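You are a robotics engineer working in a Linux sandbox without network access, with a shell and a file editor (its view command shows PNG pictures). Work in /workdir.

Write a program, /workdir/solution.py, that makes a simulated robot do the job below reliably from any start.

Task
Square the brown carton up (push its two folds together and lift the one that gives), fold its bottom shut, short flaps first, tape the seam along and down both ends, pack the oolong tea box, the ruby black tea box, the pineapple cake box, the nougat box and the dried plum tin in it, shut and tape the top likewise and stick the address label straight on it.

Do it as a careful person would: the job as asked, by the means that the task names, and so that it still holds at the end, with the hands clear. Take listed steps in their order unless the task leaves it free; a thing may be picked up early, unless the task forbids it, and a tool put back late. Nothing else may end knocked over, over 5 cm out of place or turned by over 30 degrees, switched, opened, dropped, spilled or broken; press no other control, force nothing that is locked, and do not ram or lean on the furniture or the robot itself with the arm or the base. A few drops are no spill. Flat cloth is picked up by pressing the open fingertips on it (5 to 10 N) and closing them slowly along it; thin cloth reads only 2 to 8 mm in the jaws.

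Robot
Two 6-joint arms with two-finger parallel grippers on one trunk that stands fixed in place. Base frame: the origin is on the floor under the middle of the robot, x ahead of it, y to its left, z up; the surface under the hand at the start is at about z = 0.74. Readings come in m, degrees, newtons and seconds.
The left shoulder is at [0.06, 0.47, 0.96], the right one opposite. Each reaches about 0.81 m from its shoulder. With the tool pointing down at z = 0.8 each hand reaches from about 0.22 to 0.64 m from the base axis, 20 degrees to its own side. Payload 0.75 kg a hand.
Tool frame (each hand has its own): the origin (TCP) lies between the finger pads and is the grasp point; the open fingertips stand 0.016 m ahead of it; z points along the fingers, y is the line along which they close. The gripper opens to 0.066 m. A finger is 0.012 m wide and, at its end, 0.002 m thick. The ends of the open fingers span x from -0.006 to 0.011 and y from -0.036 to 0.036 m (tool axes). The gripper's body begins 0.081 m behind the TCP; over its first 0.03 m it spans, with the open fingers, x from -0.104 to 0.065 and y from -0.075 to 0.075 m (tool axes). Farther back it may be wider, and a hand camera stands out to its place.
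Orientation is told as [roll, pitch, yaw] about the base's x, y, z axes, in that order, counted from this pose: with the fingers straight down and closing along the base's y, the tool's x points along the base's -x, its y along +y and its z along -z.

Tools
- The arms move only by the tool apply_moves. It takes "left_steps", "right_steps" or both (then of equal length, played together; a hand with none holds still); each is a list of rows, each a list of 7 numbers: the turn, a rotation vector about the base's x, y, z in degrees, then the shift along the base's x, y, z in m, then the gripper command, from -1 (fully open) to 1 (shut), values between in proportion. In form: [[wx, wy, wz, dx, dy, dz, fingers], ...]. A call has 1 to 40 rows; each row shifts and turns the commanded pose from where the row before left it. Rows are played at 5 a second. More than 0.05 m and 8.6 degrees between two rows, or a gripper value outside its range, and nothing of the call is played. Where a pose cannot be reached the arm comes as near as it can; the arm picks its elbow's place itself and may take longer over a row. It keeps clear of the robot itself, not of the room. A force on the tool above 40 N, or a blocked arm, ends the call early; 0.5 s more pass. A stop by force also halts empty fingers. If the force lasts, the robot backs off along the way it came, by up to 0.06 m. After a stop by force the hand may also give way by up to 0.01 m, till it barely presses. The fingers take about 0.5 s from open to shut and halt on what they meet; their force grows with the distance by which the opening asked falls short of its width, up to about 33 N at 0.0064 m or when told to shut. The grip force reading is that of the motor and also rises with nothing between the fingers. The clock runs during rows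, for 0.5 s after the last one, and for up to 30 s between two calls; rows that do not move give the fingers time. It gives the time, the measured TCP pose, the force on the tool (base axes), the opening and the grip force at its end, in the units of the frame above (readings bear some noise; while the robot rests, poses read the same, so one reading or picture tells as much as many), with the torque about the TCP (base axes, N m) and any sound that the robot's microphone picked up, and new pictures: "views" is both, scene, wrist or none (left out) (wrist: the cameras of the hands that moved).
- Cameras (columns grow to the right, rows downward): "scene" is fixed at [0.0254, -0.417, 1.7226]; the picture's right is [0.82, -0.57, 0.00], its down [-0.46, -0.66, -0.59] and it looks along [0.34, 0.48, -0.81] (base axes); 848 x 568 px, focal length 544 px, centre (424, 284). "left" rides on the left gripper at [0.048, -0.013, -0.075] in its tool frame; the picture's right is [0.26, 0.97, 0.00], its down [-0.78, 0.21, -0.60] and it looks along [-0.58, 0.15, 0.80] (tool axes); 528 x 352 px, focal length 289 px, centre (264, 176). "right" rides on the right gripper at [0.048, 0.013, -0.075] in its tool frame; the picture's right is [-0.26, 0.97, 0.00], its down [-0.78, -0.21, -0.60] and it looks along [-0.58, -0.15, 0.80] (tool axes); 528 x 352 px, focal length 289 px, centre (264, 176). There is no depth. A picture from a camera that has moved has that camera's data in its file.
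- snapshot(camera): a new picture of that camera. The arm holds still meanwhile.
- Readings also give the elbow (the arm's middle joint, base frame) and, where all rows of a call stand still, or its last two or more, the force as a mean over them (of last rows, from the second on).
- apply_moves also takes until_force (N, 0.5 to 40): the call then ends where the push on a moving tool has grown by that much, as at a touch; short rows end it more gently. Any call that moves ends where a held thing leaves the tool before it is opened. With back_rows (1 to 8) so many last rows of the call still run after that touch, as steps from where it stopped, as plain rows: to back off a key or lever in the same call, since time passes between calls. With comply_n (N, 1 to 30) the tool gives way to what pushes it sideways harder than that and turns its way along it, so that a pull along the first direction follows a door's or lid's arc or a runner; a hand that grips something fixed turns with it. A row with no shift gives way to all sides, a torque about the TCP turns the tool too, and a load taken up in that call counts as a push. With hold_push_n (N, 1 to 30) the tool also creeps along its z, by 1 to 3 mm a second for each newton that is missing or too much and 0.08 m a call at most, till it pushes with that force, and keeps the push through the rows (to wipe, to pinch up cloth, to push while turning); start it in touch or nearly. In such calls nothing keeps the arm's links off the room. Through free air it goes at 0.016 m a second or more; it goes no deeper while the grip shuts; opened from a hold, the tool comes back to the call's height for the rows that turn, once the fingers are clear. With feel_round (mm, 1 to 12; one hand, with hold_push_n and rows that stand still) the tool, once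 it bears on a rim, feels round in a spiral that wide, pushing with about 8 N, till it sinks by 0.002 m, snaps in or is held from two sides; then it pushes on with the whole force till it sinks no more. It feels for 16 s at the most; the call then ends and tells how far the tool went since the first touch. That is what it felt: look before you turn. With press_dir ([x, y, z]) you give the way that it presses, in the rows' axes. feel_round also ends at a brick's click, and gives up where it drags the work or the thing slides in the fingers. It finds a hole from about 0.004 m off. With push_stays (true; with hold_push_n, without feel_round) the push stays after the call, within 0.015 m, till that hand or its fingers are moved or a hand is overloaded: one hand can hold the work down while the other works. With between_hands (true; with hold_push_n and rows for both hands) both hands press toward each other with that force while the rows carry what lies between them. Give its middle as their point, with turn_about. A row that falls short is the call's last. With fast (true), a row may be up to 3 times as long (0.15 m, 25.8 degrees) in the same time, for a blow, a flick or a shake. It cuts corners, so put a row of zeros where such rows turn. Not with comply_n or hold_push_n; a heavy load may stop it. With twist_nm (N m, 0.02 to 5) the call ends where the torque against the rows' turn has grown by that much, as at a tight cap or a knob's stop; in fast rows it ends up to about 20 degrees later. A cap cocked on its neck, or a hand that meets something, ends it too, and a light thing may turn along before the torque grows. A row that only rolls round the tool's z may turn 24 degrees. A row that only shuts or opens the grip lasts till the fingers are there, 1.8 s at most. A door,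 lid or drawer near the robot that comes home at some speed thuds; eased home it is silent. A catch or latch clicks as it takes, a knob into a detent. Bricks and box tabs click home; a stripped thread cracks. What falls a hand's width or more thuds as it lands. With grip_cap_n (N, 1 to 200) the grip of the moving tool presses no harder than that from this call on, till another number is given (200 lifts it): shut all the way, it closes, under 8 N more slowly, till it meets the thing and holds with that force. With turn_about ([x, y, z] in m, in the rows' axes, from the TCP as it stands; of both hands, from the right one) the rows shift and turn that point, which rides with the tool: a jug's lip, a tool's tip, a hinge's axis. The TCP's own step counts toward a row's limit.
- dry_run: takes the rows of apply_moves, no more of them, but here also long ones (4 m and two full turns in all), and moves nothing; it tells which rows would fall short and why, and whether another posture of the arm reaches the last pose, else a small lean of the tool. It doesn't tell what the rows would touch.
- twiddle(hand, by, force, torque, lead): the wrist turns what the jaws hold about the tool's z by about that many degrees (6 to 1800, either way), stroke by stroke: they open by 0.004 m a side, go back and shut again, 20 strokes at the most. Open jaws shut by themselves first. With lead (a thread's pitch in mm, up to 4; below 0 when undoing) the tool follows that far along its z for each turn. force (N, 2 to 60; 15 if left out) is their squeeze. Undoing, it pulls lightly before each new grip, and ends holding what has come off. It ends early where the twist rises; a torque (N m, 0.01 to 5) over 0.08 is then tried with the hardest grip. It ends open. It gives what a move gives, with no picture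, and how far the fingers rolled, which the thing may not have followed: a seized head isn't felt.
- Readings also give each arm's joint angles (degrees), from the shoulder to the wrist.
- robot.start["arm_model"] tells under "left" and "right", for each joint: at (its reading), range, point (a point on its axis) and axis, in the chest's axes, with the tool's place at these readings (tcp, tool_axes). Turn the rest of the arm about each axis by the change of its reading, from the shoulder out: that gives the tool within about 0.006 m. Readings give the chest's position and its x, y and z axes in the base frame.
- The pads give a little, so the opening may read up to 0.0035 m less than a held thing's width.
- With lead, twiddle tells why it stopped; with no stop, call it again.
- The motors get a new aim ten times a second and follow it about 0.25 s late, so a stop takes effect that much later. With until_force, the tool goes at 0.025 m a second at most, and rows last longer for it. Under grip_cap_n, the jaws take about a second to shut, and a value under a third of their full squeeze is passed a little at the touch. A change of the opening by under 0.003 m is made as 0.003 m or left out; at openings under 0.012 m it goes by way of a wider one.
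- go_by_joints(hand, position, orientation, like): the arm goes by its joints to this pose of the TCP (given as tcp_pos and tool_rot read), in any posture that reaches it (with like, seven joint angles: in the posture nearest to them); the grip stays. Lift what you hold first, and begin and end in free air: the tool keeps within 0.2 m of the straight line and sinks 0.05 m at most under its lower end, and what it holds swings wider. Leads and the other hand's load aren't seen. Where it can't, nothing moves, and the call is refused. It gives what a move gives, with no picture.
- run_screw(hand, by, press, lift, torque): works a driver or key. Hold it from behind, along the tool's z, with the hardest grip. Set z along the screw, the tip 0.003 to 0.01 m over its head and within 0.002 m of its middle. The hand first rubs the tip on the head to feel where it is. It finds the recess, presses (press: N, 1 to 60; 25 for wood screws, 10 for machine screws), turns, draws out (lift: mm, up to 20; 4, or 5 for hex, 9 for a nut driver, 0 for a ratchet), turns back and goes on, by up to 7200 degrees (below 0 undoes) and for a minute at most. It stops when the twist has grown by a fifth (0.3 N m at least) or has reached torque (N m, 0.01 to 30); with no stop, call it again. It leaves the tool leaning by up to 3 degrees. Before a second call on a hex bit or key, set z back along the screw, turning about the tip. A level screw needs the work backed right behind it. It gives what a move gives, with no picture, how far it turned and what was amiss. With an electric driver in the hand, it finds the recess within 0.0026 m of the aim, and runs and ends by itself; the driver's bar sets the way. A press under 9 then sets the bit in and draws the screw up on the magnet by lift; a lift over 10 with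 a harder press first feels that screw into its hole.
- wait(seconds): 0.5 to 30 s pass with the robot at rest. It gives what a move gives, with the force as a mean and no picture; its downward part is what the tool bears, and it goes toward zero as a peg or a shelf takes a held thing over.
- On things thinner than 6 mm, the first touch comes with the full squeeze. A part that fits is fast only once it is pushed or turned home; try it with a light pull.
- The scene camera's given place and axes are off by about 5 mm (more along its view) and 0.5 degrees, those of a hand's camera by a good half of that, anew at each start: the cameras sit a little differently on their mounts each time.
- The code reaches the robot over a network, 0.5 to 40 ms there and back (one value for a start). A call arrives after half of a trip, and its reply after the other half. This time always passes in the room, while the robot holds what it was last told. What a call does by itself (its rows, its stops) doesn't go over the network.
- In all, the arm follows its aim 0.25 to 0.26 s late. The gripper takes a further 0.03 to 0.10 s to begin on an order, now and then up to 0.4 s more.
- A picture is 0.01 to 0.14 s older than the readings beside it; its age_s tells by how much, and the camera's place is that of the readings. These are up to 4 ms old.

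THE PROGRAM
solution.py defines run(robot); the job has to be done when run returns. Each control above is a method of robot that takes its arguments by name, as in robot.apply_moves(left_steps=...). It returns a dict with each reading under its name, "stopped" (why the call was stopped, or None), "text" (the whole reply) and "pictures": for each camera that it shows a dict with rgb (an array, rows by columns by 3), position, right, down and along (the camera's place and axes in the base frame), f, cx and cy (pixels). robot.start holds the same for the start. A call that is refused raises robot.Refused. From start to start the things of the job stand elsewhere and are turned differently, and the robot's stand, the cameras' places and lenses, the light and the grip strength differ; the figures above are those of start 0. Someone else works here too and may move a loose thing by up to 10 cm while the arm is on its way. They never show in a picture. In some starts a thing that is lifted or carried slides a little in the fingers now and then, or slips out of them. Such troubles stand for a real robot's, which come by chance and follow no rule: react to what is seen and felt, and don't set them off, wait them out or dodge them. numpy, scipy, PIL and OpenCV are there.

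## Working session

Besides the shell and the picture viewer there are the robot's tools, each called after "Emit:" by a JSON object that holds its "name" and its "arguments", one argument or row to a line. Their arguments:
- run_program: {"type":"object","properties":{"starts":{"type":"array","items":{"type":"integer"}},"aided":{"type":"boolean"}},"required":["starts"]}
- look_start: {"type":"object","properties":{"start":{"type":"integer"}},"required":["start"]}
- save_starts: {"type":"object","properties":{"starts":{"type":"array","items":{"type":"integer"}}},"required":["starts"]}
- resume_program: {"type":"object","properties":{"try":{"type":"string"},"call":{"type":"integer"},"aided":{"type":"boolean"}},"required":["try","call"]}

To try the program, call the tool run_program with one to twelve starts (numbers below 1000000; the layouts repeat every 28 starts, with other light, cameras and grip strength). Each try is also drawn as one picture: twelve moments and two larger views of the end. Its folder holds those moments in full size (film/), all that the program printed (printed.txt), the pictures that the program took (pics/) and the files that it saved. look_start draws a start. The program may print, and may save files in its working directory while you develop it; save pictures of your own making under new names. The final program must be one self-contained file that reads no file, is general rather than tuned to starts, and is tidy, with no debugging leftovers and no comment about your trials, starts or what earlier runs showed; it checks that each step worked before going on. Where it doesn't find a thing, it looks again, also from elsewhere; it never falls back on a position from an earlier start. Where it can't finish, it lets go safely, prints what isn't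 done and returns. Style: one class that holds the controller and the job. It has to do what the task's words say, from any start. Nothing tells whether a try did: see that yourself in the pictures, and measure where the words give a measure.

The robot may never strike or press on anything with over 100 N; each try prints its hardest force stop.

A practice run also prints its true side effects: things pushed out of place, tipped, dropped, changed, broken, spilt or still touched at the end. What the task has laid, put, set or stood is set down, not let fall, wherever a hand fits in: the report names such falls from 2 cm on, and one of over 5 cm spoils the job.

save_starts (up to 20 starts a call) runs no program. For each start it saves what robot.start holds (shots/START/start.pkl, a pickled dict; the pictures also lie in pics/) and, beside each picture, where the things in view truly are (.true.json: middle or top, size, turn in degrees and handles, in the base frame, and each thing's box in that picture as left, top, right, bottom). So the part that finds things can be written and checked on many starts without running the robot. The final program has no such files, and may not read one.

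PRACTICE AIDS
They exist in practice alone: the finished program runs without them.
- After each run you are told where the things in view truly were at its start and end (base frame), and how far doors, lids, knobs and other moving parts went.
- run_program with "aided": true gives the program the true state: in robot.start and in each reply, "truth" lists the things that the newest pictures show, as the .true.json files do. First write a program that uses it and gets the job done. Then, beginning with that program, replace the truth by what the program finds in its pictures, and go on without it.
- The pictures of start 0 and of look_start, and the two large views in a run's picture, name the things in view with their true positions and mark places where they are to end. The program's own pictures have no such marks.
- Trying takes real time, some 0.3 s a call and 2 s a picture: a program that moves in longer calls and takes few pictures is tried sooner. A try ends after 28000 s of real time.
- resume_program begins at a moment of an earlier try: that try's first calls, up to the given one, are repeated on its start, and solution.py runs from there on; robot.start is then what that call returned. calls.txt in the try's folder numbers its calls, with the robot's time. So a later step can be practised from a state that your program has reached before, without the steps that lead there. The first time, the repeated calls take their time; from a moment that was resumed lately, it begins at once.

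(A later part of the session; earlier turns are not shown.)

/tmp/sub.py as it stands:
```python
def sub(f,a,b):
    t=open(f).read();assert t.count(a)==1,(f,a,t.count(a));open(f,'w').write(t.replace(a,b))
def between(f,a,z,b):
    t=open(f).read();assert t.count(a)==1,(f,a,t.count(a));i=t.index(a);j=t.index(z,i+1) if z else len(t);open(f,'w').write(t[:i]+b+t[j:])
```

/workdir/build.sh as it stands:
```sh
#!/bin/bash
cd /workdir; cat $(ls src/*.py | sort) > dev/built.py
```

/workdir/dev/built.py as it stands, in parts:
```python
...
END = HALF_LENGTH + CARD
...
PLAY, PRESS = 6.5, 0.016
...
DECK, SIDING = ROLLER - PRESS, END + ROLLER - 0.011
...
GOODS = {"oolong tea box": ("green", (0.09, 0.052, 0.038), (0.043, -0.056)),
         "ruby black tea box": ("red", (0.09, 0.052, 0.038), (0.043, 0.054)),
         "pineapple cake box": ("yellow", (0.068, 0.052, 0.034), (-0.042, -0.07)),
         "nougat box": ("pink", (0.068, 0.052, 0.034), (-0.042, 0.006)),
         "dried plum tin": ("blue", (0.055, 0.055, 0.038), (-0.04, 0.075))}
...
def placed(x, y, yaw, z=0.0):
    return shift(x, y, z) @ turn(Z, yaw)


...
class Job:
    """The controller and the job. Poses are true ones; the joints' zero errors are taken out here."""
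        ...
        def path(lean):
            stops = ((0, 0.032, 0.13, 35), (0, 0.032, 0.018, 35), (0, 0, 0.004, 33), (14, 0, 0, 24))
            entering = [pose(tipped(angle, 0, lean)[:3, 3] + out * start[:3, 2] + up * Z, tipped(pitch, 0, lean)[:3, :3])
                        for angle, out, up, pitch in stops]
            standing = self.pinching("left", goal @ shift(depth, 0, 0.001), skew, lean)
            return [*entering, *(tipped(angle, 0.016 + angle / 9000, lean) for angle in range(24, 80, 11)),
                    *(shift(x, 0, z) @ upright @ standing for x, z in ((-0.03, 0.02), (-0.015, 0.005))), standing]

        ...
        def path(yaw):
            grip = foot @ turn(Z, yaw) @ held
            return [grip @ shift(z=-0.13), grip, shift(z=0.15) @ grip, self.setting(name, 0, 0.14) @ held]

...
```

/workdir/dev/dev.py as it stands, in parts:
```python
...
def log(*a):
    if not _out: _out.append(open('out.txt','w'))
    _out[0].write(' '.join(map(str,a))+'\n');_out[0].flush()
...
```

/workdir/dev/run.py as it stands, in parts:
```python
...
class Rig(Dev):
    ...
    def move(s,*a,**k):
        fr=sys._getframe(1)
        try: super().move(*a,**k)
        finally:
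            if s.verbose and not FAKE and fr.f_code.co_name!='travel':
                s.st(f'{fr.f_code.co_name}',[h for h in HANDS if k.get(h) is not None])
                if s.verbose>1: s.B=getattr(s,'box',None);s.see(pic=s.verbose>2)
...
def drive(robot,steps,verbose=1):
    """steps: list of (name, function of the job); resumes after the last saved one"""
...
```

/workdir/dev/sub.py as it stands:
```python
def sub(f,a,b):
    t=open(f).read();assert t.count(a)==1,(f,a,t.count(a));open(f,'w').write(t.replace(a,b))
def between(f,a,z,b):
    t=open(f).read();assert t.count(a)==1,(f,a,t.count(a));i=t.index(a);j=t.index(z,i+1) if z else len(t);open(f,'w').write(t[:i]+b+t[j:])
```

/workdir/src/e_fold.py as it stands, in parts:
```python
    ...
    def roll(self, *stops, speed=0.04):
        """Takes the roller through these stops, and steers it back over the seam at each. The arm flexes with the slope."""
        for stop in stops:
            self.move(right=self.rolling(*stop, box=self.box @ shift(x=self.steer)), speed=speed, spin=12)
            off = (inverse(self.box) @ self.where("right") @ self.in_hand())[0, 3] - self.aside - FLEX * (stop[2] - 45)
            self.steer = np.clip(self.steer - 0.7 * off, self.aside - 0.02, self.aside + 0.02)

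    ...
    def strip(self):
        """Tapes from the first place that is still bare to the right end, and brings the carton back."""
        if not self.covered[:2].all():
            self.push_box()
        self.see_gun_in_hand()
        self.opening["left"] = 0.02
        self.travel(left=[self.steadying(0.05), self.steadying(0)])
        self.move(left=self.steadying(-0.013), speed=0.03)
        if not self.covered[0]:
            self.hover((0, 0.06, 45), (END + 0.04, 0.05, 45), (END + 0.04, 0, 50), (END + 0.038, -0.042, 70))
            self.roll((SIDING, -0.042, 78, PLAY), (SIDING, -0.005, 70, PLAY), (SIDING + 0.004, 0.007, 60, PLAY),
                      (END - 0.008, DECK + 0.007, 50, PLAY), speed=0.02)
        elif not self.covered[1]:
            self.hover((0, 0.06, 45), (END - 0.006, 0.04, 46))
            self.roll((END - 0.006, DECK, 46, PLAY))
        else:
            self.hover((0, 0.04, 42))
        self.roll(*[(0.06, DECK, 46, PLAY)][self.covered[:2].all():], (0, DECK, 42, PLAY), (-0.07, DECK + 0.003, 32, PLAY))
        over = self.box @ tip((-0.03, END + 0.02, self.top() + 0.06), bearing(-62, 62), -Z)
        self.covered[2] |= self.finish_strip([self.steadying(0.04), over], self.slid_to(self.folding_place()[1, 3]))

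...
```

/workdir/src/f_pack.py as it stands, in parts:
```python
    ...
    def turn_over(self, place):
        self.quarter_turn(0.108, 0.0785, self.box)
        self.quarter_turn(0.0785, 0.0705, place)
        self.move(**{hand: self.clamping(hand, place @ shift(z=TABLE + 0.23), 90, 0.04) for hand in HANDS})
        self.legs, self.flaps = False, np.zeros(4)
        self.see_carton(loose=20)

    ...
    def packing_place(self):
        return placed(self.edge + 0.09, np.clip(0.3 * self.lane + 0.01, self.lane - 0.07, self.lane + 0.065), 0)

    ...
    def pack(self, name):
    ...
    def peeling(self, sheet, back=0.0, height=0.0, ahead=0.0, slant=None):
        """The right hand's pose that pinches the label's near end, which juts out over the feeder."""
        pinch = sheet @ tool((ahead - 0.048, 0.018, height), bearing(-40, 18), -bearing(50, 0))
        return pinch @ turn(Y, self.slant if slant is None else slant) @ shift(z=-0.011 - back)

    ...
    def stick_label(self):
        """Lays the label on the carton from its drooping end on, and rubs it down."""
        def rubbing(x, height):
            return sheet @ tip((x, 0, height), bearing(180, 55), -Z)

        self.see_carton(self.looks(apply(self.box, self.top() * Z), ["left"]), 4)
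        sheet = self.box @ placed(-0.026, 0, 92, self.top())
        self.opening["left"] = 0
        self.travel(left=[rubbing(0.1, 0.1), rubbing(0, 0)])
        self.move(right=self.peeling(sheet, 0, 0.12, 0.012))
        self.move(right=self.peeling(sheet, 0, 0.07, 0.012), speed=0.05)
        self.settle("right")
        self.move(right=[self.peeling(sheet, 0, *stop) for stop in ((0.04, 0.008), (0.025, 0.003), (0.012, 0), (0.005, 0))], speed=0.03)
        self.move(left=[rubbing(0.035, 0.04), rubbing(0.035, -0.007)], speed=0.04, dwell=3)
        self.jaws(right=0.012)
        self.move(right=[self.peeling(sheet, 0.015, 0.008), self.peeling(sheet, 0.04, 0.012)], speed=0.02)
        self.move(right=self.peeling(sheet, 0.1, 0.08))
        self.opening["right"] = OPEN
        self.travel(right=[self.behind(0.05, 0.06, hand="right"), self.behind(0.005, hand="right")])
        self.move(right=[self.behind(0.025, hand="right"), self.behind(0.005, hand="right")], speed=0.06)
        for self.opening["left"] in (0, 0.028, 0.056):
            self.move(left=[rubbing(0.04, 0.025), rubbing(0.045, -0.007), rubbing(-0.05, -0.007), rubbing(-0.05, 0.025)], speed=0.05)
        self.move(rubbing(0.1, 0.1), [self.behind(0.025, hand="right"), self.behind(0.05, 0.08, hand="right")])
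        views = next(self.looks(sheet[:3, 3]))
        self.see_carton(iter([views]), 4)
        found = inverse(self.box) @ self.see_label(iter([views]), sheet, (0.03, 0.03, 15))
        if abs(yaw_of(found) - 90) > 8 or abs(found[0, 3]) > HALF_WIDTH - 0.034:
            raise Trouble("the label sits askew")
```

```bash
cd /workdir && python3 - <<'E'
import sys;sys.path.insert(0,'dev')
from sub import *
sub('src/e_fold.py','''(END - 0.008, DECK + 0.007, 50, PLAY), speed=0.02)''','''(END - 0.008, DECK + 0.007, 50, PLAY), (0.08, DECK, 47, PLAY), speed=0.02)''')
sub('src/e_fold.py','''            self.roll((END - 0.006, DECK, 46, PLAY))''','''            self.roll((END - 0.006, DECK, 46, PLAY), (0.06, DECK, 46, PLAY))''')
sub('src/e_fold.py','''*[(0.06, DECK, 46, PLAY)][self.covered[:2].all():], ''','')
E
./build.sh; (python3 dev/sim.py 1 16 9 4 2>&1 | cut -c1-900) & (TP=1 python3 dev/sim.py 26 15 24 2>&1| cut -c1-900); wait
```

```text
26 (470,205) dict_values([52, 40]) 0 992s 406 calls {} [] 8 swings ['swing l stand_up', 'swing l looks', 'swing l quarter_turn', 'swing r quarter_turn', 'swing l looks', 'swing r looks', 'swing r stick_label', 'swing r looks']
15 (420,55) dict_values([28, 40]) 0 987s 404 calls {'stand_up:957lP': (1, '(297,-27,849)'), 'stick_label:1434rP': (-5, '(251,-15,869)'), 'stick_label:1436rP': (-5, '(251,-17,853)'), 'stick_label:1437rP': (-13, '(240,-31,863)')} [] 8 swings ['swing l quarter_turn', 'swing r quarter_turn', 'swing l looks', 'swing r looks', 'swing r bend_flap', 'swing r looks', 'swing r stick_label', 'swing r looks']
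24 (420,155) dict_values([28, 40]) 32 992s 404 calls {'stand_up:957lP': (1, '(297,73,849)'), 'stick_label:1434rP': (-27, '(248,-12,853)'), 'stick_label:1436rP': (-27, '(248,-12,853)'), 'stick_label:1437rP': (-26, '(245,-13,854)')} [] 8 swings ['swing l quarter_turn', 'swing r quarter_turn', 'swing l looks', 'swing r looks', 'swing r bend_flap', 'swing r looks', 'swing r stick_label', 'swing r looks']
1 (420,102) dict_values([28, 40]) 0 869s 354 calls {'stand_up:957lP': (1, '(297,20,849)'), 'stick_label:1434rP': (-5, '(251,-15,869)'), 'stick_label:1436rP': (-5, '(251,-17,853)'), 'stick_label:1437rP': (-13, '(240,-31,863)')} [] 8 swings ['swing l quarter_turn', 'swing r quarter_turn', 'swing l looks', 'swing r looks', 'swing r bend_flap', 'swing r looks', 'swing r stick_label', 'swing r looks']
16 (420,205) dict_values([52, 40]) 0 890s 362 calls {'see_lying_carton:839r': (4, '(49,36,35,6,101,-49)'), 'roll:1153r': (2, '(50,-23,145,49,4,16)'), 'stick_label:1434rP': (-5, '(251,5,869)'), 'stick_label:1436rP': (-5, '(251,3,853)'), 'stick_label:1437rP': (-13, '(240,-11,863)')} [] 10 swings ['swing l stand_up', 'swing l looks', 'swing l quarter_turn', 'swing r quarter_turn', 'swing l looks', 'swing r looks', 'swing r bend_flap', 'swing r looks', 'swing r stick_label', 'swing r looks']
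9 (520,155) dict_values([52, 40]) 0 863s 355 calls {'see_lying_carton:839r': (3, '(39,36,34,6,102,-49)')} [] 7 swings ['swing l stand_up', 'swing l looks', 'swing l quarter_turn', 'swing r quarter_turn', 'swing l looks', 'swing r looks', 'swing r stick_label']
4 (470,5) dict_values([44, 40]) 0 858s 354 calls {} [] 8 swings ['swing l quarter_turn', 'swing r quarter_turn', 'swing l looks', 'swing r looks', 'swing r bend_flap', 'swing r looks', 'swing r stick_label', 'swing r looks']
```

```bash
cd /workdir && python3 - <<'E'
import sys;sys.path.insert(0,'dev')
from sub import *
sub('src/f_pack.py','placed(self.edge + 0.09, np.clip','placed(max(0.37, self.edge + 0.09), np.clip')
E
./build.sh; (python3 dev/sim.py $(seq 0 13) 2>&1 | sed 's/swings.*//' | cut -c1-500) & (TP=1 python3 dev/sim.py $(seq 14 27) 2>&1| sed 's/swings.*//' | cut -c1-500); wait
```

```text
0 (470,155) dict_values([28, 40]) 0 862s 354 calls {} [] 6 
1 (420,102) dict_values([28, 40]) 0 863s 354 calls {'stand_up:957lP': (1, '(297,20,849)')} [] 6 
2 (470,155) dict_values([28, 40]) 0 864s 354 calls {} [] 6 
3 (470,102) dict_values([28, 40]) 0 859s 354 calls {} [] 6 
4 (470,5) dict_values([44, 40]) 0 856s 354 calls {'set_down:1377l': (2, '(-56,66,33,-24,77,36)'), 'set_down:1380l': (2, '(-56,67,33,-24,75,37)'), 'set_down:1381l': (2, '(-56,66,33,-24,77,36)')} [] 6 
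5 (470,105) dict_values([28, 40]) 0 859s 354 calls {} [] 6 
6 (470,5) dict_values([44, 40]) 0 854s 354 calls {'set_down:1377l': (2, '(-56,66,33,-24,77,36)'), 'set_down:1380l': (2, '(-56,67,33,-24,75,37)'), 'set_down:1381l': (2, '(-56,66,33,-24,77,36)')} [] 6 
7 (470,105) dict_values([28, 40]) 0 859s 354 calls {} [] 6 
8 (420,155) dict_values([28, 40]) 16 865s 354 calls {'stand_up:957lP': (1, '(297,73,849)')} [] 6 
9 (520,155) dict_values([52, 40]) 0 863s 355 calls {'see_lying_carton:839r': (3, '(39,36,34,6,102,-49)')} [] 7 
10 (470,105) dict_values([28, 40]) 0 861s 354 calls {} [] 6 
11 (420,105) dict_values([28, 40]) 0 862s 354 calls {'stand_up:957lP': (1, '(297,23,849)')} [] 6 
12 (520,155) dict_values([52, 40]) 0 862s 355 calls {'see_lying_carton:839r': (3, '(39,36,34,6,102,-49)')} [] 7 
13 (420,155) dict_values([28, 40]) 0 864s 354 calls {'stand_up:957lP': (1, '(297,73,849)')} [] 6 
14 (470,169) dict_values([28, 40]) 0 983s 404 calls {} [] 6 
15 (420,55) dict_values([28, 40]) 0 981s 404 calls {'stand_up:957lP': (1, '(297,-27,849)')} [] 6 
16 (420,205) dict_values([52, 40]) 0 999s 411 calls {'see_lying_carton:839r': (4, '(49,36,35,6,101,-49)')} [] 7 
17 (420,105) dict_values([28, 40]) 0 982s 404 calls {'stand_up:957lP': (1, '(297,23,849)')} [] 6 
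18 (420,55) dict_values([28, 40]) 32 979s 404 calls {'stand_up:957lP': (1, '(297,-27,849)'), 'stick_label:1437rP': (-4, '(281,-24,870)')} [] 6 
19 (470,105) dict_values([28, 40]) 0 980s 404 calls {} [] 6 
20 (420,155) dict_values([28, 40]) 0 982s 404 calls {'stand_up:957lP': (1, '(297,73,849)')} [] 6 
21 (520,155) dict_values([52, 40]) 0 983s 405 calls {'see_lying_carton:839r': (3, '(39,36,34,6,102,-49)')} [] 7 
22 (470,155) dict_values([28, 40]) 0 983s 404 calls {} [] 6 
23 (420,205) dict_values([52, 40]) 8 999s 411 calls {'see_lying_carton:839r': (4, '(49,36,35,6,101,-49)')} [] 7 
24 (420,155) dict_values([28, 40]) 32 984s 404 calls {'stand_up:957lP': (1, '(297,73,849)'), 'stick_label:1437rP': (-4, '(281,-24,870)')} [] 6 
25 (420,55) dict_values([28, 40]) 8 979s 404 calls {'stand_up:957lP': (1, '(297,-27,849)')} [] 6 
26 (470,205) dict_values([52, 40]) 0 989s 405 calls {} [] 7 
27 (470,205) dict_values([52, 40]) 0 990s 405 calls {} [] 7 
```

```bash
cd /workdir && python3 - <<'E'
import sys;sys.path.insert(0,'dev')
from sub import *
sub('src/f_pack.py','self.move(right=self.peeling(sheet, 0.1, 0.08))','self.move(right=self.peeling(sheet, 0.07, 0.1))')
E
cat > dev/drv_main.py <<'E'
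import sys; sys.path.insert(0,'/workdir/dev')
from run import *
def tape(b):
    try: b.tape()
    except Trouble as t:
        if 'cover' not in str(t): raise
        log('FAILED but going on',t)
STEPS=[('ready',Job.get_ready),('opened',Job.open_out),('stood',Job.stand_up),('square',Job.square_up),
      ('short',Job.fold_short_flaps),('folded',Job.fold_long_flaps),('taped',tape),
      ('turned',lambda b:b.turn_over(b.packing_place())),('spread',Job.spread_flaps),
      *[(n.split()[0],lambda b,n=n:b.pack(n)) for n in GOODS],
      ('short2',Job.fold_short_flaps),('folded2',Job.fold_long_flaps),('taped2',tape),('label',Job.take_label),('stuck',Job.stick_label)]
def run(robot):
    drive(robot,STEPS,dict(dict.fromkeys([n for n,_ in STEPS],1),folded=2,taped=2,folded2=2,stuck=2))
E
./build.sh; cp dev/drv_main.py solution.py; python3 dev/sim.py 24 | cut -c1-300
```

```text
24 (420,155) dict_values([28, 40]) 32 864s 354 calls {'stand_up:957lP': (1, '(297,73,849)'), 'stick_label:1437rP': (-4, '(281,-24,870)')} [] 6 swings ['swing l quarter_turn', 'swing r quarter_turn', 'swing l looks', 'swing r looks', 'swing r stick_label', 'swing r looks']
```

Emit:
{"name": "run_program", "arguments": {
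  "starts": [1,16,2,4,9,24,3,5,15,26,8,12],
  "aided": true
}}

```text
start 1: the program ran to its end; ended at 713 s after 490 calls; force stops 1, the hardest at 41 N; side effects: parcel nougat was dropped, not set down; nougat box was let fall 15 cm into its place; picture: runs/095_start1/film.png
truly, at the start (base frame, m): brown carton middle [0.423, 0.102, 0.742], turned -90.0 degrees; oolong tea box middle [0.517, 0.412, 0.766], turned -102.0 degrees; brown carton inside top [0.378, 0.103, 0.818], turned -90.0 degrees; ruby black tea box middle [0.498, 0.32, 0.766], turned -102.0 degrees; pineapple cake box middle [0.406, 0.434, 0.764], turned -102.0 degrees; nougat box middle [0.387, 0.342, 0.764], turned -102.0 degrees; dried plum tin middle [0.302, 0.408, 0.766], turned -102.0 degrees; address label middle [0.444, -0.442, 0.815], turned -74.0 degrees; white parts board middle [0.411, 0.385, 0.743], turned -102.0 degrees; brown carton back bottom flap middle [0.333, -0.047, 0.751], turned to 0.0 degrees (shut 90.0, open 0.0); brown carton right bottom flap middle [0.337, -0.082, 0.744], turned to -0.0 degrees (shut 90.0, open 0.0); brown carton left bottom flap middle [0.338, 0.138, 0.748], turned to 0.0 degrees (shut 90.0, open 0.0); brown carton back wall middle [0.422, -0.047, 0.751], turned to 178.0 degrees (shut 90.0, open 0.0); brown carton front bottom flap middle [0.334, 0.103, 0.742], turned to 0.0 degrees (shut 90.0, open 0.0); brown carton left wall middle [0.423, 0.138, 0.748], turned to 2.0 degrees (shut 90.0, open 0.0); brown carton right wall middle [0.422, -0.083, 0.744], turned to 2.0 degrees (shut 90.0, open 0.0)
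truly, at the end (base frame, m): brown carton middle [0.443, -0.157, 0.792], turned -82.0 degrees; oolong tea box middle [0.42, -0.214, 0.766], turned -176.0 degrees; brown carton inside top [0.367, -0.168, 0.748], turned -82.0 degrees; ruby black tea box middle [0.398, -0.105, 0.766], turned 8.0 degrees; pineapple cake box middle [0.341, -0.238, 0.764], turned -170.0 degrees; nougat box middle [0.41, 0.122, 0.757], turned 153.0 degrees; dried plum tin middle [0.306, 0.408, 0.766], turned -102.0 degrees; address label middle [0.444, -0.442, 0.815], turned -74.0 degrees; brown carton back top flap middle [0.26, -0.177, 0.866], turned to -52.9 degrees (shut 90.0, open 0.0); brown carton front top flap middle [0.472, -0.153, 0.867], turned to -50.7 degrees (shut 90.0, open 0.0); brown carton right top flap middle [0.386, -0.306, 0.862], turned to -52.4 degrees (shut 90.0, open 0.0); brown carton left top flap middle [0.347, -0.024, 0.862], turned to -52.3 degrees (shut 90.0, open 0.0); brown carton back wall middle [0.29, -0.173, 0.792], turned to 87.6 degrees (shut 90.0, open 0.0); brown carton right wall middle [0.383, -0.276, 0.792], turned to 92.4 degrees (shut 90.0, open 0.0); brown carton left wall middle [0.35, -0.054, 0.792], turned to 92.4 degrees (shut 90.0, open 0.0); white parts board middle [0.416, 0.385, 0.743], turned -102.0 degrees
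truly, parts that move: brown carton back bottom flap turns from 90 (shut) to 0 (open) degrees: 0 at the start, -7.6 to 90.3 on the way, 90.1 at the end; brown carton right bottom flap turns from 90 (shut) to 0 (open) degrees: -0 at the start, -6.3 to 133.6 on the way, 89.8 at the end; brown carton left bottom flap turns from 90 (shut) to 0 (open) degrees: 0 at the start, -6.8 to 133.9 on the way, 89.8 at the end; brown carton back wall turns from 90 (shut) to 0 (open) degrees: 178 at the start, 45 to 178 on the way, 87.6 at the end; brown carton front bottom flap turns from 90 (shut) to 0 (open) degrees: 0 at the start, -0.3 to 90.3 on the way, 90.1 at the end; brown carton left wall turns from 90 (shut) to 0 (open) degrees: 2 at the start, 2 to 135 on the way, 92.4 at the end; brown carton right wall turns from 90 (shut) to 0 (open) degrees: 2 at the start, 2 to 135 on the way, 92.4 at the end; brown carton right top flap turns from 90 (shut) to 0 (open) degrees: -0 at the start, -98.7 to -0 on the way, -52.4 at the end

start 16: the program ran to its end; ended at 745 s after 490 calls; force stops 1, the hardest at 54 N; side effects: parcel back top is still touched; parcel front top is still touched; picture: runs/095_start16/film.png
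truly, at the start (base frame, m): brown carton middle [0.42, 0.205, 0.742], turned -90.0 degrees; oolong tea box middle [0.534, 0.521, 0.766], turned -93.0 degrees; brown carton inside top [0.375, 0.205, 0.818], turned -90.0 degrees; ruby black tea box middle [0.53, 0.427, 0.766], turned -93.0 degrees; pineapple cake box middle [0.421, 0.527, 0.764], turned -93.0 degrees; nougat box middle [0.417, 0.433, 0.764], turned -93.0 degrees; dried plum tin middle [0.322, 0.484, 0.766], turned -93.0 degrees; address label middle [0.361, -0.33, 0.815], turned -103.0 degrees; brown carton back bottom flap middle [0.331, 0.055, 0.751], turned to 0.0 degrees (shut 90.0, open 0.0); brown carton back wall middle [0.42, 0.055, 0.751], turned to 178.0 degrees (shut 90.0, open 0.0); brown carton right wall middle [0.42, 0.02, 0.744], turned to 2.0 degrees (shut 90.0, open 0.0); brown carton front bottom flap middle [0.331, 0.205, 0.742], turned to 0.0 degrees (shut 90.0, open 0.0); red tape gun middle [0.423, -0.159, 0.769], turned 2.0 degrees; brown carton back top flap middle [0.509, 0.055, 0.751], turned to 0.0 degrees (shut 90.0, open 0.0); brown carton left bottom flap middle [0.335, 0.24, 0.748], turned to 0.0 degrees (shut 90.0, open 0.0); brown carton left wall middle [0.42, 0.24, 0.748], turned to 2.0 degrees (shut 90.0, open 0.0)
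truly, at the end (base frame, m): brown carton middle [0.461, 0.052, 0.792], turned -90.0 degrees; dried plum tin middle [0.348, 0.128, 0.766], turned 68.0 degrees; address label middle [0.361, -0.331, 0.816], turned -103.0 degrees; brown carton left top flap middle [0.382, 0.128, 0.839], turned to 89.7 degrees (shut 90.0, open 0.0); brown carton left wall middle [0.383, 0.166, 0.792], turned to 92.2 degrees (shut 90.0, open 0.0); brown carton back top flap middle [0.345, 0.057, 0.844], turned to 88.7 degrees (shut 90.0, open 0.0); brown carton front top flap middle [0.423, 0.052, 0.845], turned to 86.8 degrees (shut 90.0, open 0.0); label feeder middle [0.387, -0.336, 0.777], turned -103.0 degrees; brown carton back wall middle [0.307, 0.057, 0.792], turned to 87.8 degrees (shut 90.0, open 0.0); red tape gun middle [0.402, -0.236, 0.769], turned 2.0 degrees; brown carton back bottom flap middle [0.345, 0.057, 0.742], turned to 90.0 degrees (shut 90.0, open 0.0); brown carton front bottom flap middle [0.423, 0.052, 0.742], turned to 90.0 degrees (shut 90.0, open 0.0); brown carton right top flap middle [0.386, -0.019, 0.839], turned to 89.6 degrees (shut 90.0, open 0.0); brown carton right wall middle [0.385, -0.058, 0.792], turned to 92.2 degrees (shut 90.0, open 0.0); white parts board middle [0.434, 0.479, 0.743], turned -93.0 degrees; leaflet middle [0.78, 0.084, 0.873], turned -73.0 degrees
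truly, parts that move: brown carton back bottom flap turns from 90 (shut) to 0 (open) degrees: 0 at the start, -9.1 to 90.3 on the way, 90 at the end; brown carton back wall turns from 90 (shut) to 0 (open) degrees: 178 at the start, 45 to 178 on the way, 87.8 at the end; brown carton right wall turns from 90 (shut) to 0 (open) degrees: 2 at the start, 2 to 135 on the way, 92.2 at the end; brown carton front bottom flap turns from 90 (shut) to 0 (open) degrees: 0 at the start, -3.9 to 90.3 on the way, 90 at the end; brown carton back top flap turns from 90 (shut) to 0 (open) degrees: 0 at the start, -101.7 to 89 on the way, 88.7 at the end; brown carton left bottom flap turns from 90 (shut) to 0 (open) degrees: 0 at the start, -5.7 to 133.3 on the way, 89.7 at the end; brown carton left wall turns from 90 (shut) to 0 (open) degrees: 2 at the start, 2 to 135 on the way, 92.2 at the end; brown carton left top flap turns from 90 (shut) to 0 (open) degrees: 0 at the start, -102 to 133.7 on the way, 89.7 at the end

start 2: the program ran to its end; ended at 1027 s after 660 calls; force stops 0; side effects: none; picture: runs/095_start2/film.png
truly, at the start (base frame, m): brown carton middle [0.47, 0.155, 0.742], turned -90.0 degrees; oolong tea box middle [0.55, 0.479, 0.766], turned -91.0 degrees; brown carton inside top [0.425, 0.155, 0.818], turned -90.0 degrees; ruby black tea box middle [0.548, 0.385, 0.766], turned -91.0 degrees; pineapple cake box middle [0.437, 0.481, 0.764], turned -91.0 degrees; nougat box middle [0.435, 0.387, 0.764], turned -91.0 degrees; dried plum tin middle [0.339, 0.435, 0.766], turned -91.0 degrees; address label middle [0.437, -0.394, 0.815], turned -74.0 degrees; brown carton back bottom flap middle [0.381, 0.005, 0.751],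 turned to 0.0 degrees (shut 90.0, open 0.0); brown carton front bottom flap middle [0.381, 0.155, 0.742], turned to 0.0 degrees (shut 90.0, open 0.0); brown carton left bottom flap middle [0.385, 0.19, 0.748], turned to 0.0 degrees (shut 90.0, open 0.0); brown carton back wall middle [0.47, 0.005, 0.751], turned to 178.0 degrees (shut 90.0, open 0.0); brown carton right wall middle [0.47, -0.03, 0.744], turned to 2.0 degrees (shut 90.0, open 0.0); brown carton left wall middle [0.47, 0.19, 0.748], turned to 2.0 degrees (shut 90.0, open 0.0); brown carton back top flap middle [0.559, 0.005, 0.751], turned to 0.0 degrees (shut 90.0, open 0.0); white parts board middle [0.451, 0.433, 0.743], turned -91.0 degrees
truly, at the end (base frame, m): brown carton middle [0.441, 0.043, 0.792], turned -84.0 degrees; address label middle [0.335, 0.04, 0.846], turned 6.0 degrees; brown carton left top flap middle [0.355, 0.111, 0.839], turned to 90.0 degrees (shut 90.0, open 0.0); brown carton right top flap middle [0.372, -0.035, 0.839], turned to 90.0 degrees (shut 90.0, open 0.0); brown carton back top flap middle [0.325, 0.037, 0.843], turned to 90.3 degrees (shut 90.0, open 0.0); brown carton right wall middle [0.375, -0.073, 0.792], turned to 92.2 degrees (shut 90.0, open 0.0); brown carton left wall middle [0.353, 0.149, 0.792], turned to 92.2 degrees (shut 90.0, open 0.0); brown carton front top flap middle [0.403, 0.039, 0.843], turned to 89.9 degrees (shut 90.0, open 0.0); brown carton back wall middle [0.287, 0.033, 0.792], turned to 87.8 degrees (shut 90.0, open 0.0); red tape gun middle [0.455, -0.22, 0.769], turned 5.0 degrees
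truly, parts that move: brown carton back bottom flap turns from 90 (shut) to 0 (open) degrees: 0 at the start, -7.1 to 90.2 on the way, 90 at the end; brown carton front bottom flap turns from 90 (shut) to 0 (open) degrees: 0 at the start, -0.5 to 90.3 on the way, 90 at the end; brown carton left bottom flap turns from 90 (shut) to 0 (open) degrees: 0 at the start, -6.8 to 133.9 on the way, 89.7 at the end; brown carton back wall turns from 90 (shut) to 0 (open) degrees: 178 at the start, 45 to 178 on the way, 87.8 at the end; brown carton right wall turns from 90 (shut) to 0 (open) degrees: 2 at the start, 2 to 135 on the way, 92.2 at the end; brown carton left wall turns from 90 (shut) to 0 (open) degrees: 2 at the start, 2 to 135 on the way, 92.2 at the end; brown carton back top flap turns from 90 (shut) to 0 (open) degrees: 0 at the start, -103.2 to 90.3 on the way, 90.3 at the end; brown carton left top flap turns from 90 (shut) to 0 (open) degrees: 0 at the start, -99 to 133.7 on the way, 90 at the end

start 4: the program ran to its end; ended at 487 s after 332 calls; force stops 0; side effects: parcel left is still touched; parcel gun is still touched; picture: runs/095_start4/film.png
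truly, at the start (base frame, m): brown carton middle [0.47, 0.005, 0.742], turned -90.0 degrees; oolong tea box middle [0.558, 0.325, 0.766], turned -77.0 degrees; brown carton inside top [0.425, 0.005, 0.818], turned -90.0 degrees; ruby black tea box middle [0.578, 0.233, 0.766], turned -77.0 degrees; pineapple cake box middle [0.447, 0.3, 0.764], turned -77.0 degrees; nougat box middle [0.468, 0.208, 0.764], turned -77.0 degrees; dried plum tin middle [0.363, 0.233, 0.766], turned -77.0 degrees; address label middle [0.474, -0.527, 0.815], turned -101.0 degrees; brown carton back bottom flap middle [0.381, -0.145, 0.751], turned to 0.0 degrees (shut 90.0, open 0.0); white parts board middle [0.472, 0.258, 0.743], turned -77.0 degrees; brown carton back wall middle [0.47, -0.145, 0.751], turned to 178.0 degrees (shut 90.0, open 0.0); brown carton front bottom flap middle [0.381, 0.005, 0.742], turned to 0.0 degrees (shut 90.0, open 0.0); brown carton left bottom flap middle [0.385, 0.04, 0.748], turned to 0.0 degrees (shut 90.0, open 0.0); brown carton left wall middle [0.47, 0.04, 0.748], turned to 2.0 degrees (shut 90.0, open 0.0); brown carton back top flap middle [0.559, -0.145, 0.751], turned to 0.0 degrees (shut 90.0, open 0.0); brown carton left top flap middle [0.555, 0.04, 0.748], turned to 0.0 degrees (shut 90.0, open 0.0)
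truly, at the end (base frame, m): brown carton middle [0.289, 0.013, 0.866], turned -92.0 degrees; oolong tea box middle [0.558, 0.325, 0.766], turned -77.0 degrees; brown carton inside top [0.365, 0.01, 0.911], turned -92.0 degrees; ruby black tea box middle [0.578, 0.233, 0.766], turned -77.0 degrees; pineapple cake box middle [0.447, 0.3, 0.764], turned -77.0 degrees; nougat box middle [0.468, 0.208, 0.764], turned -77.0 degrees; dried plum tin middle [0.363, 0.233, 0.766], turned -77.0 degrees; address label middle [0.474, -0.527, 0.815], turned -101.0 degrees; brown carton left wall middle [0.37, 0.125, 0.866], turned to 92.3 degrees (shut 90.0, open 0.0); brown carton left bottom flap middle [0.37, 0.087, 0.913], turned to 90.0 degrees (shut 90.0, open 0.0); brown carton left top flap middle [0.37, 0.125, 0.782], turned to -0.2 degrees (shut 90.0, open 0.0); brown carton back bottom flap middle [0.404, 0.015, 0.917], turned to 90.0 degrees (shut 90.0, open 0.0); red tape gun middle [0.359, -0.146, 1.01], turned 90.0 degrees; brown carton back wall middle [0.442, 0.013, 0.866], turned to 87.7 degrees (shut 90.0, open 0.0); brown carton front bottom flap middle [0.327, 0.012, 0.917], turned to 90.3 degrees (shut 90.0, open 0.0); brown carton front top flap middle [0.289, 0.013, 0.778], turned to 0.8 degrees (shut 90.0, open 0.0)
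truly, parts that move: brown carton back bottom flap turns from 90 (shut) to 0 (open) degrees: 0 at the start, -8.5 to 90.1 on the way, 90 at the end; brown carton back wall turns from 90 (shut) to 0 (open) degrees: 178 at the start, 45 to 178 on the way, 87.7 at the end; brown carton front bottom flap turns from 90 (shut) to 0 (open) degrees: 0 at the start, -1 to 90.3 on the way, 90.3 at the end; brown carton left bottom flap turns from 90 (shut) to 0 (open) degrees: 0 at the start, -8.1 to 134 on the way, 90 at the end; brown carton left wall turns from 90 (shut) to 0 (open) degrees: 2 at the start, 2 to 135 on the way, 92.3 at the end; brown carton back top flap turns from 90 (shut) to 0 (open) degrees: 0 at the start, -0.1 to 3.6 on the way, -0.1 at the end; brown carton left top flap turns from 90 (shut) to 0 (open) degrees: 0 at the start, -0.2 to 0 on the way, -0.2 at the end; brown carton right bottom flap turns from 90 (shut) to 0 (open) degrees: -0 at the start, -4 to 133.7 on the way, 89.9 at the end

start 9: the program ran to its end; ended at 400 s after 273 calls; force stops 0; side effects: parcel gun is still touched; picture: runs/095_start9/film.png
truly, at the start (base frame, m): brown carton middle [0.52, 0.155, 0.742], turned -90.0 degrees; oolong tea box middle [0.586, 0.482, 0.766], turned -75.0 degrees; brown carton inside top [0.475, 0.155, 0.818], turned -90.0 degrees; ruby black tea box middle [0.61, 0.392, 0.766], turned -75.0 degrees; pineapple cake box middle [0.477, 0.454, 0.764], turned -75.0 degrees; nougat box middle [0.501, 0.363, 0.764], turned -75.0 degrees; dried plum tin middle [0.395, 0.384, 0.766], turned -75.0 degrees; address label middle [0.525, -0.394, 0.815], turned -80.0 degrees; brown carton back bottom flap middle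 [0.431, 0.005, 0.751], turned to 0.0 degrees (shut 90.0, open 0.0); brown carton right bottom flap middle [0.435, -0.03, 0.744], turned to -0.0 degrees (shut 90.0, open 0.0); brown carton back wall middle [0.52, 0.005, 0.751], turned to 178.0 degrees (shut 90.0, open 0.0); brown carton right wall middle [0.52, -0.03, 0.744], turned to 2.0 degrees (shut 90.0, open 0.0); brown carton front bottom flap middle [0.431, 0.155, 0.742], turned to 0.0 degrees (shut 90.0, open 0.0); brown carton left bottom flap middle [0.435, 0.19, 0.748], turned to 0.0 degrees (shut 90.0, open 0.0); brown carton back top flap middle [0.609, 0.005, 0.751], turned to 0.0 degrees (shut 90.0, open 0.0); brown carton left wall middle [0.52, 0.19, 0.748], turned to 2.0 degrees (shut 90.0, open 0.0)
truly, at the end (base frame, m): brown carton middle [0.324, -0.26, 0.866], turned -89.0 degrees; oolong tea box middle [0.586, 0.482, 0.766], turned -75.0 degrees; brown carton inside top [0.401, -0.259, 0.911], turned -89.0 degrees; ruby black tea box middle [0.61, 0.392, 0.766], turned -75.0 degrees; pineapple cake box middle [0.477, 0.454, 0.764], turned -75.0 degrees; nougat box middle [0.501, 0.363, 0.764], turned -75.0 degrees; dried plum tin middle [0.395, 0.384, 0.766], turned -75.0 degrees; address label middle [0.525, -0.394, 0.815], turned -80.0 degrees; red tape gun middle [0.421, -0.235, 1.114], turned 81.0 degrees; brown carton right bottom flap middle [0.401, -0.329, 0.913], turned to 89.9 degrees (shut 90.0, open 0.0); brown carton front bottom flap middle [0.362, -0.259, 0.917], turned to 90.3 degrees (shut 90.0, open 0.0); brown carton back bottom flap middle [0.439, -0.251, 0.917], turned to 90.2 degrees (shut 90.0, open 0.0); brown carton left bottom flap middle [0.401, -0.182, 0.913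], turned to 89.9 degrees (shut 90.0, open 0.0); brown carton right wall middle [0.403, -0.367, 0.866], turned to 92.4 degrees (shut 90.0, open 0.0); brown carton back wall middle [0.478, -0.251, 0.866], turned to 87.6 degrees (shut 90.0, open 0.0); brown carton left wall middle [0.399, -0.144, 0.866], turned to 92.4 degrees (shut 90.0, open 0.0)
truly, parts that move: brown carton back bottom flap turns from 90 (shut) to 0 (open) degrees: 0 at the start, -7.7 to 90.2 on the way, 90.2 at the end; brown carton right bottom flap turns from 90 (shut) to 0 (open) degrees: -0 at the start, -7 to 133.3 on the way, 89.9 at the end; brown carton back wall turns from 90 (shut) to 0 (open) degrees: 178 at the start, 45 to 178 on the way, 87.6 at the end; brown carton right wall turns from 90 (shut) to 0 (open) degrees: 2 at the start, 2 to 135 on the way, 92.4 at the end; brown carton front bottom flap turns from 90 (shut) to 0 (open) degrees: 0 at the start, -1.3 to 90.3 on the way, 90.3 at the end; brown carton left bottom flap turns from 90 (shut) to 0 (open) degrees: 0 at the start, -6.4 to 133.8 on the way, 89.9 at the end; brown carton back top flap turns from 90 (shut) to 0 (open) degrees: 0 at the start, -0.2 to 2.1 on the way, 2.1 at the end; brown carton left wall turns from 90 (shut) to 0 (open) degrees: 2 at the start, 2 to 135 on the way, 92.4 at the end

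start 24: the program ran to its end; ended at 484 s after 332 calls; force stops 0; side effects: parcel right is still touched; parcel left is still touched; picture: runs/095_start24/film.png
truly, at the start (base frame, m): brown carton middle [0.42, 0.155, 0.742], turned -90.0 degrees; oolong tea box middle [0.528, 0.486, 0.766], turned -89.0 degrees; brown carton inside top [0.375, 0.155, 0.818], turned -90.0 degrees; ruby black tea box middle [0.53, 0.392, 0.766], turned -89.0 degrees; pineapple cake box middle [0.415, 0.483, 0.764], turned -89.0 degrees; nougat box middle [0.417, 0.389, 0.764], turned -89.0 degrees; dried plum tin middle [0.319, 0.434, 0.766], turned -89.0 degrees; address label middle [0.355, -0.392, 0.815], turned -76.0 degrees; brown carton back bottom flap middle [0.331, 0.005, 0.751], turned to 0.0 degrees (shut 90.0, open 0.0); brown carton back wall middle [0.42, 0.005, 0.751], turned to 178.0 degrees (shut 90.0, open 0.0); white parts board middle [0.431, 0.437, 0.743], turned -89.0 degrees; brown carton front bottom flap middle [0.331, 0.155, 0.742], turned to 0.0 degrees (shut 90.0, open 0.0); brown carton left bottom flap middle [0.335, 0.19, 0.748], turned to 0.0 degrees (shut 90.0, open 0.0); brown carton left wall middle [0.42, 0.19, 0.748], turned to 2.0 degrees (shut 90.0, open 0.0); brown carton back top flap middle [0.509, 0.005, 0.751], turned to 0.0 degrees (shut 90.0, open 0.0); brown carton front top flap middle [0.509, 0.155, 0.742], turned to 0.0 degrees (shut 90.0, open 0.0)
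truly, at the end (base frame, m): brown carton middle [0.405, 0.031, 0.866], turned -81.0 degrees; oolong tea box middle [0.528, 0.486, 0.766], turned -89.0 degrees; brown carton inside top [0.481, 0.043, 0.911], turned -81.0 degrees; ruby black tea box middle [0.53, 0.392, 0.766], turned -89.0 degrees; pineapple cake box middle [0.415, 0.483, 0.764], turned -89.0 degrees; nougat box middle [0.417, 0.389, 0.764], turned -89.0 degrees; dried plum tin middle [0.319, 0.434, 0.766], turned -89.0 degrees; address label middle [0.355, -0.392, 0.815], turned -76.0 degrees; brown carton right wall middle [0.498, -0.064, 0.866], turned to 92.4 degrees (shut 90.0, open 0.0); brown carton left wall middle [0.463, 0.157, 0.866], turned to 92.4 degrees (shut 90.0, open 0.0); brown carton left top flap middle [0.463, 0.157, 0.782], turned to -0.2 degrees (shut 90.0, open 0.0); brown carton right top flap middle [0.497, -0.065, 0.782], turned to -0.7 degrees (shut 90.0, open 0.0); brown carton left bottom flap middle [0.471, 0.119, 0.913], turned to 90.0 degrees (shut 90.0, open 0.0); brown carton front bottom flap middle [0.443, 0.037, 0.917], turned to 90.3 degrees (shut 90.0, open 0.0); brown carton back wall middle [0.556, 0.061, 0.866], turned to 87.6 degrees (shut 90.0, open 0.0); brown carton back bottom flap middle [0.518, 0.055, 0.917], turned to 90.2 degrees (shut 90.0, open 0.0)
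truly, parts that move: brown carton back bottom flap turns from 90 (shut) to 0 (open) degrees: 0 at the start, -7.4 to 90.3 on the way, 90.2 at the end; brown carton back wall turns from 90 (shut) to 0 (open) degrees: 178 at the start, 45 to 178 on the way, 87.6 at the end; brown carton front bottom flap turns from 90 (shut) to 0 (open) degrees: 0 at the start, -2.1 to 90.3 on the way, 90.3 at the end; brown carton left bottom flap turns from 90 (shut) to 0 (open) degrees: 0 at the start, -9.1 to 133.9 on the way, 90 at the end; brown carton left wall turns from 90 (shut) to 0 (open) degrees: 2 at the start, 2 to 135 on the way, 92.4 at the end; brown carton back top flap turns from 90 (shut) to 0 (open) degrees: 0 at the start, -0.4 to 3.7 on the way, 1.9 at the end; brown carton front top flap turns from 90 (shut) to 0 (open) degrees: 0 at the start, -1.5 to 2.2 on the way, 1 at the end; brown carton left top flap turns from 90 (shut) to 0 (open) degrees: 0 at the start, -0.2 to 0 on the way, -0.2 at the end

start 3: the program ran to its end; ended at 178 s after 96 calls; force stops 0; side effects: none; picture: runs/095_start3/film.png
truly, at the start (base frame, m): brown carton middle [0.473, 0.102, 0.742], turned -89.0 degrees; oolong tea box middle [0.566, 0.381, 0.766], turned -96.0 degrees; brown carton inside top [0.428, 0.101, 0.818], turned -89.0 degrees; ruby black tea box middle [0.555, 0.288, 0.766], turned -96.0 degrees; pineapple cake box middle [0.454, 0.394, 0.764], turned -96.0 degrees; nougat box middle [0.443, 0.301, 0.764], turned -96.0 degrees; dried plum tin middle [0.352, 0.358, 0.766], turned -96.0 degrees; address label middle [0.415, -0.431, 0.815], turned -102.0 degrees; brown carton back bottom flap middle [0.386, -0.05, 0.751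], turned to 0.0 degrees (shut 90.0, open 0.0); brown carton front bottom flap middle [0.384, 0.1, 0.742], turned to 0.0 degrees (shut 90.0, open 0.0); brown carton left bottom flap middle [0.387, 0.135, 0.748], turned to 0.0 degrees (shut 90.0, open 0.0); brown carton back wall middle [0.475, -0.048, 0.751], turned to 178.0 degrees (shut 90.0, open 0.0); brown carton left wall middle [0.472, 0.137, 0.748], turned to 2.0 degrees (shut 90.0, open 0.0); white parts board middle [0.463, 0.346, 0.743], turned -96.0 degrees; brown carton back top flap middle [0.564, -0.047, 0.751], turned to 0.0 degrees (shut 90.0, open 0.0); brown carton front top flap middle [0.562, 0.103, 0.742], turned to 0.0 degrees (shut 90.0, open 0.0)
truly, at the end (base frame, m): brown carton middle [0.31, 0.027, 0.866], turned -91.0 degrees; oolong tea box middle [0.566, 0.381, 0.766], turned -96.0 degrees; brown carton inside top [0.387, 0.026, 0.911], turned -91.0 degrees; ruby black tea box middle [0.555, 0.288, 0.766], turned -96.0 degrees; pineapple cake box middle [0.454, 0.394, 0.764], turned -96.0 degrees; nougat box middle [0.443, 0.301, 0.764], turned -96.0 degrees; dried plum tin middle [0.352, 0.358, 0.766], turned -96.0 degrees; address label middle [0.415, -0.431, 0.815], turned -102.0 degrees; brown carton right bottom flap middle [0.386, -0.082, 0.951], turned to -1.4 degrees (shut 90.0, open 0.0); brown carton left bottom flap middle [0.388, 0.143, 0.951], turned to -0.0 degrees (shut 90.0, open 0.0); brown carton front bottom flap middle [0.311, 0.027, 0.955], turned to 1.4 degrees (shut 90.0, open 0.0); brown carton back bottom flap middle [0.464, 0.035, 0.955], turned to 0.2 degrees (shut 90.0, open 0.0); brown carton right wall middle [0.386, -0.081, 0.866], turned to 93.4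 degrees (shut 90.0, open 0.0); brown carton left wall middle [0.388, 0.143, 0.866], turned to 93.4 degrees (shut 90.0, open 0.0); brown carton back wall middle [0.464, 0.035, 0.866], turned to 86.6 degrees (shut 90.0, open 0.0); brown carton right top flap middle [0.386, -0.081, 0.782], turned to -0.0 degrees (shut 90.0, open 0.0)
truly, parts that move: brown carton back bottom flap turns from 90 (shut) to 0 (open) degrees: 0 at the start, -6.2 to 4.8 on the way, 0.2 at the end; brown carton front bottom flap turns from 90 (shut) to 0 (open) degrees: 0 at the start, 0 to 2.7 on the way, 1.4 at the end; brown carton left bottom flap turns from 90 (shut) to 0 (open) degrees: 0 at the start, 0 to 1.5 on the way, -0 at the end; brown carton back wall turns from 90 (shut) to 0 (open) degrees: 178 at the start, 45 to 178 on the way, 86.6 at the end; brown carton left wall turns from 90 (shut) to 0 (open) degrees: 2 at the start, 2 to 135 on the way, 93.4 at the end; brown carton back top flap turns from 90 (shut) to 0 (open) degrees: 0 at the start, 0 to 3.2 on the way, 3.1 at the end; brown carton front top flap turns from 90 (shut) to 0 (open) degrees: 0 at the start, -0.2 to 1.4 on the way, -0.2 at the end; brown carton right bottom flap turns from 90 (shut) to 0 (open) degrees: -0 at the start, -1.8 to 0.3 on the way, -1.4 at the end

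start 5: the program ran to its end; ended at 395 s after 272 calls; force stops 0; side effects: parcel gun is still touched; picture: runs/095_start5/film.png
truly, at the start (base frame, m): brown carton middle [0.47, 0.105, 0.742], turned -90.0 degrees; oolong tea box middle [0.563, 0.392, 0.766], turned -86.0 degrees; brown carton inside top [0.425, 0.105, 0.818], turned -90.0 degrees; ruby black tea box middle [0.569, 0.298, 0.766], turned -86.0 degrees; pineapple cake box middle [0.45, 0.384, 0.764], turned -86.0 degrees; nougat box middle [0.457, 0.29, 0.764], turned -86.0 degrees; dried plum tin middle [0.357, 0.331, 0.766], turned -86.0 degrees; address label middle [0.463, -0.428, 0.815], turned -103.0 degrees; brown carton back bottom flap middle [0.381, -0.045, 0.751], turned to 0.0 degrees (shut 90.0, open 0.0); white parts board middle [0.468, 0.338, 0.743], turned -86.0 degrees; brown carton right bottom flap middle [0.385, -0.08, 0.744], turned to -0.0 degrees (shut 90.0, open 0.0); brown carton front bottom flap middle [0.381, 0.105, 0.742], turned to 0.0 degrees (shut 90.0, open 0.0); brown carton back wall middle [0.47, -0.045, 0.751], turned to 178.0 degrees (shut 90.0, open 0.0); brown carton left bottom flap middle [0.385, 0.14, 0.748], turned to 0.0 degrees (shut 90.0, open 0.0); brown carton right wall middle [0.47, -0.08, 0.744], turned to 2.0 degrees (shut 90.0, open 0.0); brown carton left wall middle [0.47, 0.14, 0.748], turned to 2.0 degrees (shut 90.0, open 0.0)
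truly, at the end (base frame, m): brown carton middle [0.296, -0.254, 0.866], turned -88.0 degrees; oolong tea box middle [0.563, 0.392, 0.766], turned -86.0 degrees; brown carton inside top [0.373, -0.252, 0.911], turned -88.0 degrees; ruby black tea box middle [0.569, 0.298, 0.766], turned -86.0 degrees; pineapple cake box middle [0.45, 0.384, 0.764], turned -86.0 degrees; nougat box middle [0.457, 0.292, 0.764], turned -87.0 degrees; dried plum tin middle [0.357, 0.331, 0.766], turned -86.0 degrees; address label middle [0.463, -0.428, 0.815], turned -103.0 degrees; red tape gun middle [0.373, -0.231, 1.121], turned 85.0 degrees; brown carton right bottom flap middle [0.373, -0.323, 0.913], turned to 90.0 degrees (shut 90.0, open 0.0); brown carton front bottom flap middle [0.334, -0.253, 0.917], turned to 90.3 degrees (shut 90.0, open 0.0); brown carton back bottom flap middle [0.411, -0.245, 0.917], turned to 90.2 degrees (shut 90.0, open 0.0); brown carton left bottom flap middle [0.372, -0.175, 0.913], turned to 90.0 degrees (shut 90.0, open 0.0); brown carton right wall middle [0.376, -0.361, 0.866], turned to 92.4 degrees (shut 90.0, open 0.0); brown carton back wall middle [0.449, -0.243, 0.866], turned to 87.6 degrees (shut 90.0, open 0.0); brown carton left wall middle [0.369, -0.137, 0.866], turned to 92.4 degrees (shut 90.0, open 0.0)
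truly, parts that move: brown carton back bottom flap turns from 90 (shut) to 0 (open) degrees: 0 at the start, -7 to 90.3 on the way, 90.2 at the end; brown carton right bottom flap turns from 90 (shut) to 0 (open) degrees: -0 at the start, -6 to 133.3 on the way, 90 at the end; brown carton front bottom flap turns from 90 (shut) to 0 (open) degrees: 0 at the start, 0 to 90.3 on the way, 90.3 at the end; brown carton back wall turns from 90 (shut) to 0 (open) degrees: 178 at the start, 45 to 178 on the way, 87.6 at the end; brown carton left bottom flap turns from 90 (shut) to 0 (open) degrees: 0 at the start, -0.8 to 134.5 on the way, 90 at the end; brown carton right wall turns from 90 (shut) to 0 (open) degrees: 2 at the start, 2 to 135 on the way, 92.4 at the end; brown carton left wall turns from 90 (shut) to 0 (open) degrees: 2 at the start, 2 to 135 on the way, 92.4 at the end; brown carton left top flap turns from 90 (shut) to 0 (open) degrees: 0 at the start, -0.2 to 0 on the way, -0.2 at the end

start 15: the program ran to its end; ended at 409 s after 276 calls; force stops 0; side effects: parcel left is still touched; parcel gun is still touched; picture: runs/095_start15/film.png
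truly, at the start (base frame, m): brown carton middle [0.42, 0.055, 0.742], turned -90.0 degrees; oolong tea box middle [0.497, 0.377, 0.766], turned -84.0 degrees; brown carton inside top [0.375, 0.055, 0.818], turned -90.0 degrees; ruby black tea box middle [0.506, 0.284, 0.766], turned -84.0 degrees; pineapple cake box middle [0.385, 0.366, 0.764], turned -84.0 degrees; nougat box middle [0.394, 0.273, 0.764], turned -84.0 degrees; dried plum tin middle [0.293, 0.31, 0.766], turned -84.0 degrees; address label middle [0.382, -0.48, 0.815], turned -98.0 degrees; brown carton back bottom flap middle [0.331, -0.095, 0.751], turned to 0.0 degrees (shut 90.0, open 0.0); brown carton back wall middle [0.42, -0.095, 0.751], turned to 178.0 degrees (shut 90.0, open 0.0); brown carton front bottom flap middle [0.331, 0.055, 0.742], turned to 0.0 degrees (shut 90.0, open 0.0); brown carton left bottom flap middle [0.335, 0.09, 0.748], turned to 0.0 degrees (shut 90.0, open 0.0); brown carton right bottom flap middle [0.335, -0.13, 0.744], turned to -0.0 degrees (shut 90.0, open 0.0); brown carton left wall middle [0.42, 0.09, 0.748], turned to 2.0 degrees (shut 90.0, open 0.0); white parts board middle [0.404, 0.321, 0.743], turned -84.0 degrees; brown carton back top flap middle [0.509, -0.095, 0.751], turned to 0.0 degrees (shut 90.0, open 0.0)
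truly, at the end (base frame, m): brown carton middle [0.303, 0.044, 0.866], turned -93.0 degrees; oolong tea box middle [0.497, 0.377, 0.766], turned -84.0 degrees; brown carton inside top [0.38, 0.039, 0.911], turned -93.0 degrees; ruby black tea box middle [0.506, 0.284, 0.766], turned -84.0 degrees; pineapple cake box middle [0.385, 0.366, 0.764], turned -84.0 degrees; nougat box middle [0.394, 0.273, 0.764], turned -84.0 degrees; dried plum tin middle [0.293, 0.31, 0.766], turned -84.0 degrees; address label middle [0.382, -0.48, 0.815], turned -98.0 degrees; brown carton left wall middle [0.387, 0.154, 0.866], turned to 92.4 degrees (shut 90.0, open 0.0); brown carton left bottom flap middle [0.386, 0.116, 0.913], turned to 90.0 degrees (shut 90.0, open 0.0); brown carton left top flap middle [0.387, 0.155, 0.782], turned to -0.9 degrees (shut 90.0, open 0.0); red tape gun middle [0.371, -0.121, 1.001], turned 88.0 degrees; brown carton back bottom flap middle [0.419, 0.043, 0.917], turned to 90.2 degrees (shut 90.0, open 0.0); brown carton front bottom flap middle [0.342, 0.042, 0.917], turned to 90.3 degrees (shut 90.0, open 0.0); brown carton back wall middle [0.457, 0.041, 0.866], turned to 87.6 degrees (shut 90.0, open 0.0); brown carton front top flap middle [0.304, 0.044, 0.778], turned to 1.0 degrees (shut 90.0, open 0.0)
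truly, parts that move: brown carton back bottom flap turns from 90 (shut) to 0 (open) degrees: 0 at the start, -6.5 to 90.3 on the way, 90.2 at the end; brown carton back wall turns from 90 (shut) to 0 (open) degrees: 178 at the start, 45 to 178 on the way, 87.6 at the end; brown carton front bottom flap turns from 90 (shut) to 0 (open) degrees: 0 at the start, -1.9 to 90.3 on the way, 90.3 at the end; brown carton left bottom flap turns from 90 (shut) to 0 (open) degrees: 0 at the start, -8.4 to 133.9 on the way, 90 at the end; brown carton right bottom flap turns from 90 (shut) to 0 (open) degrees: -0 at the start, -6.5 to 133.7 on the way, 90 at the end; brown carton left wall turns from 90 (shut) to 0 (open) degrees: 2 at the start, 2 to 135 on the way, 92.4 at the end; brown carton back top flap turns from 90 (shut) to 0 (open) degrees: 0 at the start, -0.4 to 4 on the way, 1.7 at the end; brown carton right wall turns from 90 (shut) to 0 (open) degrees: 2 at the start, 2 to 135 on the way, 92.4 at the end

start 26: the program ran to its end; ended at 241 s after 133 calls; force stops 0; side effects: parcel back bottom is still touched; parcel front bottom is still touched; picture: runs/095_start26/film.png
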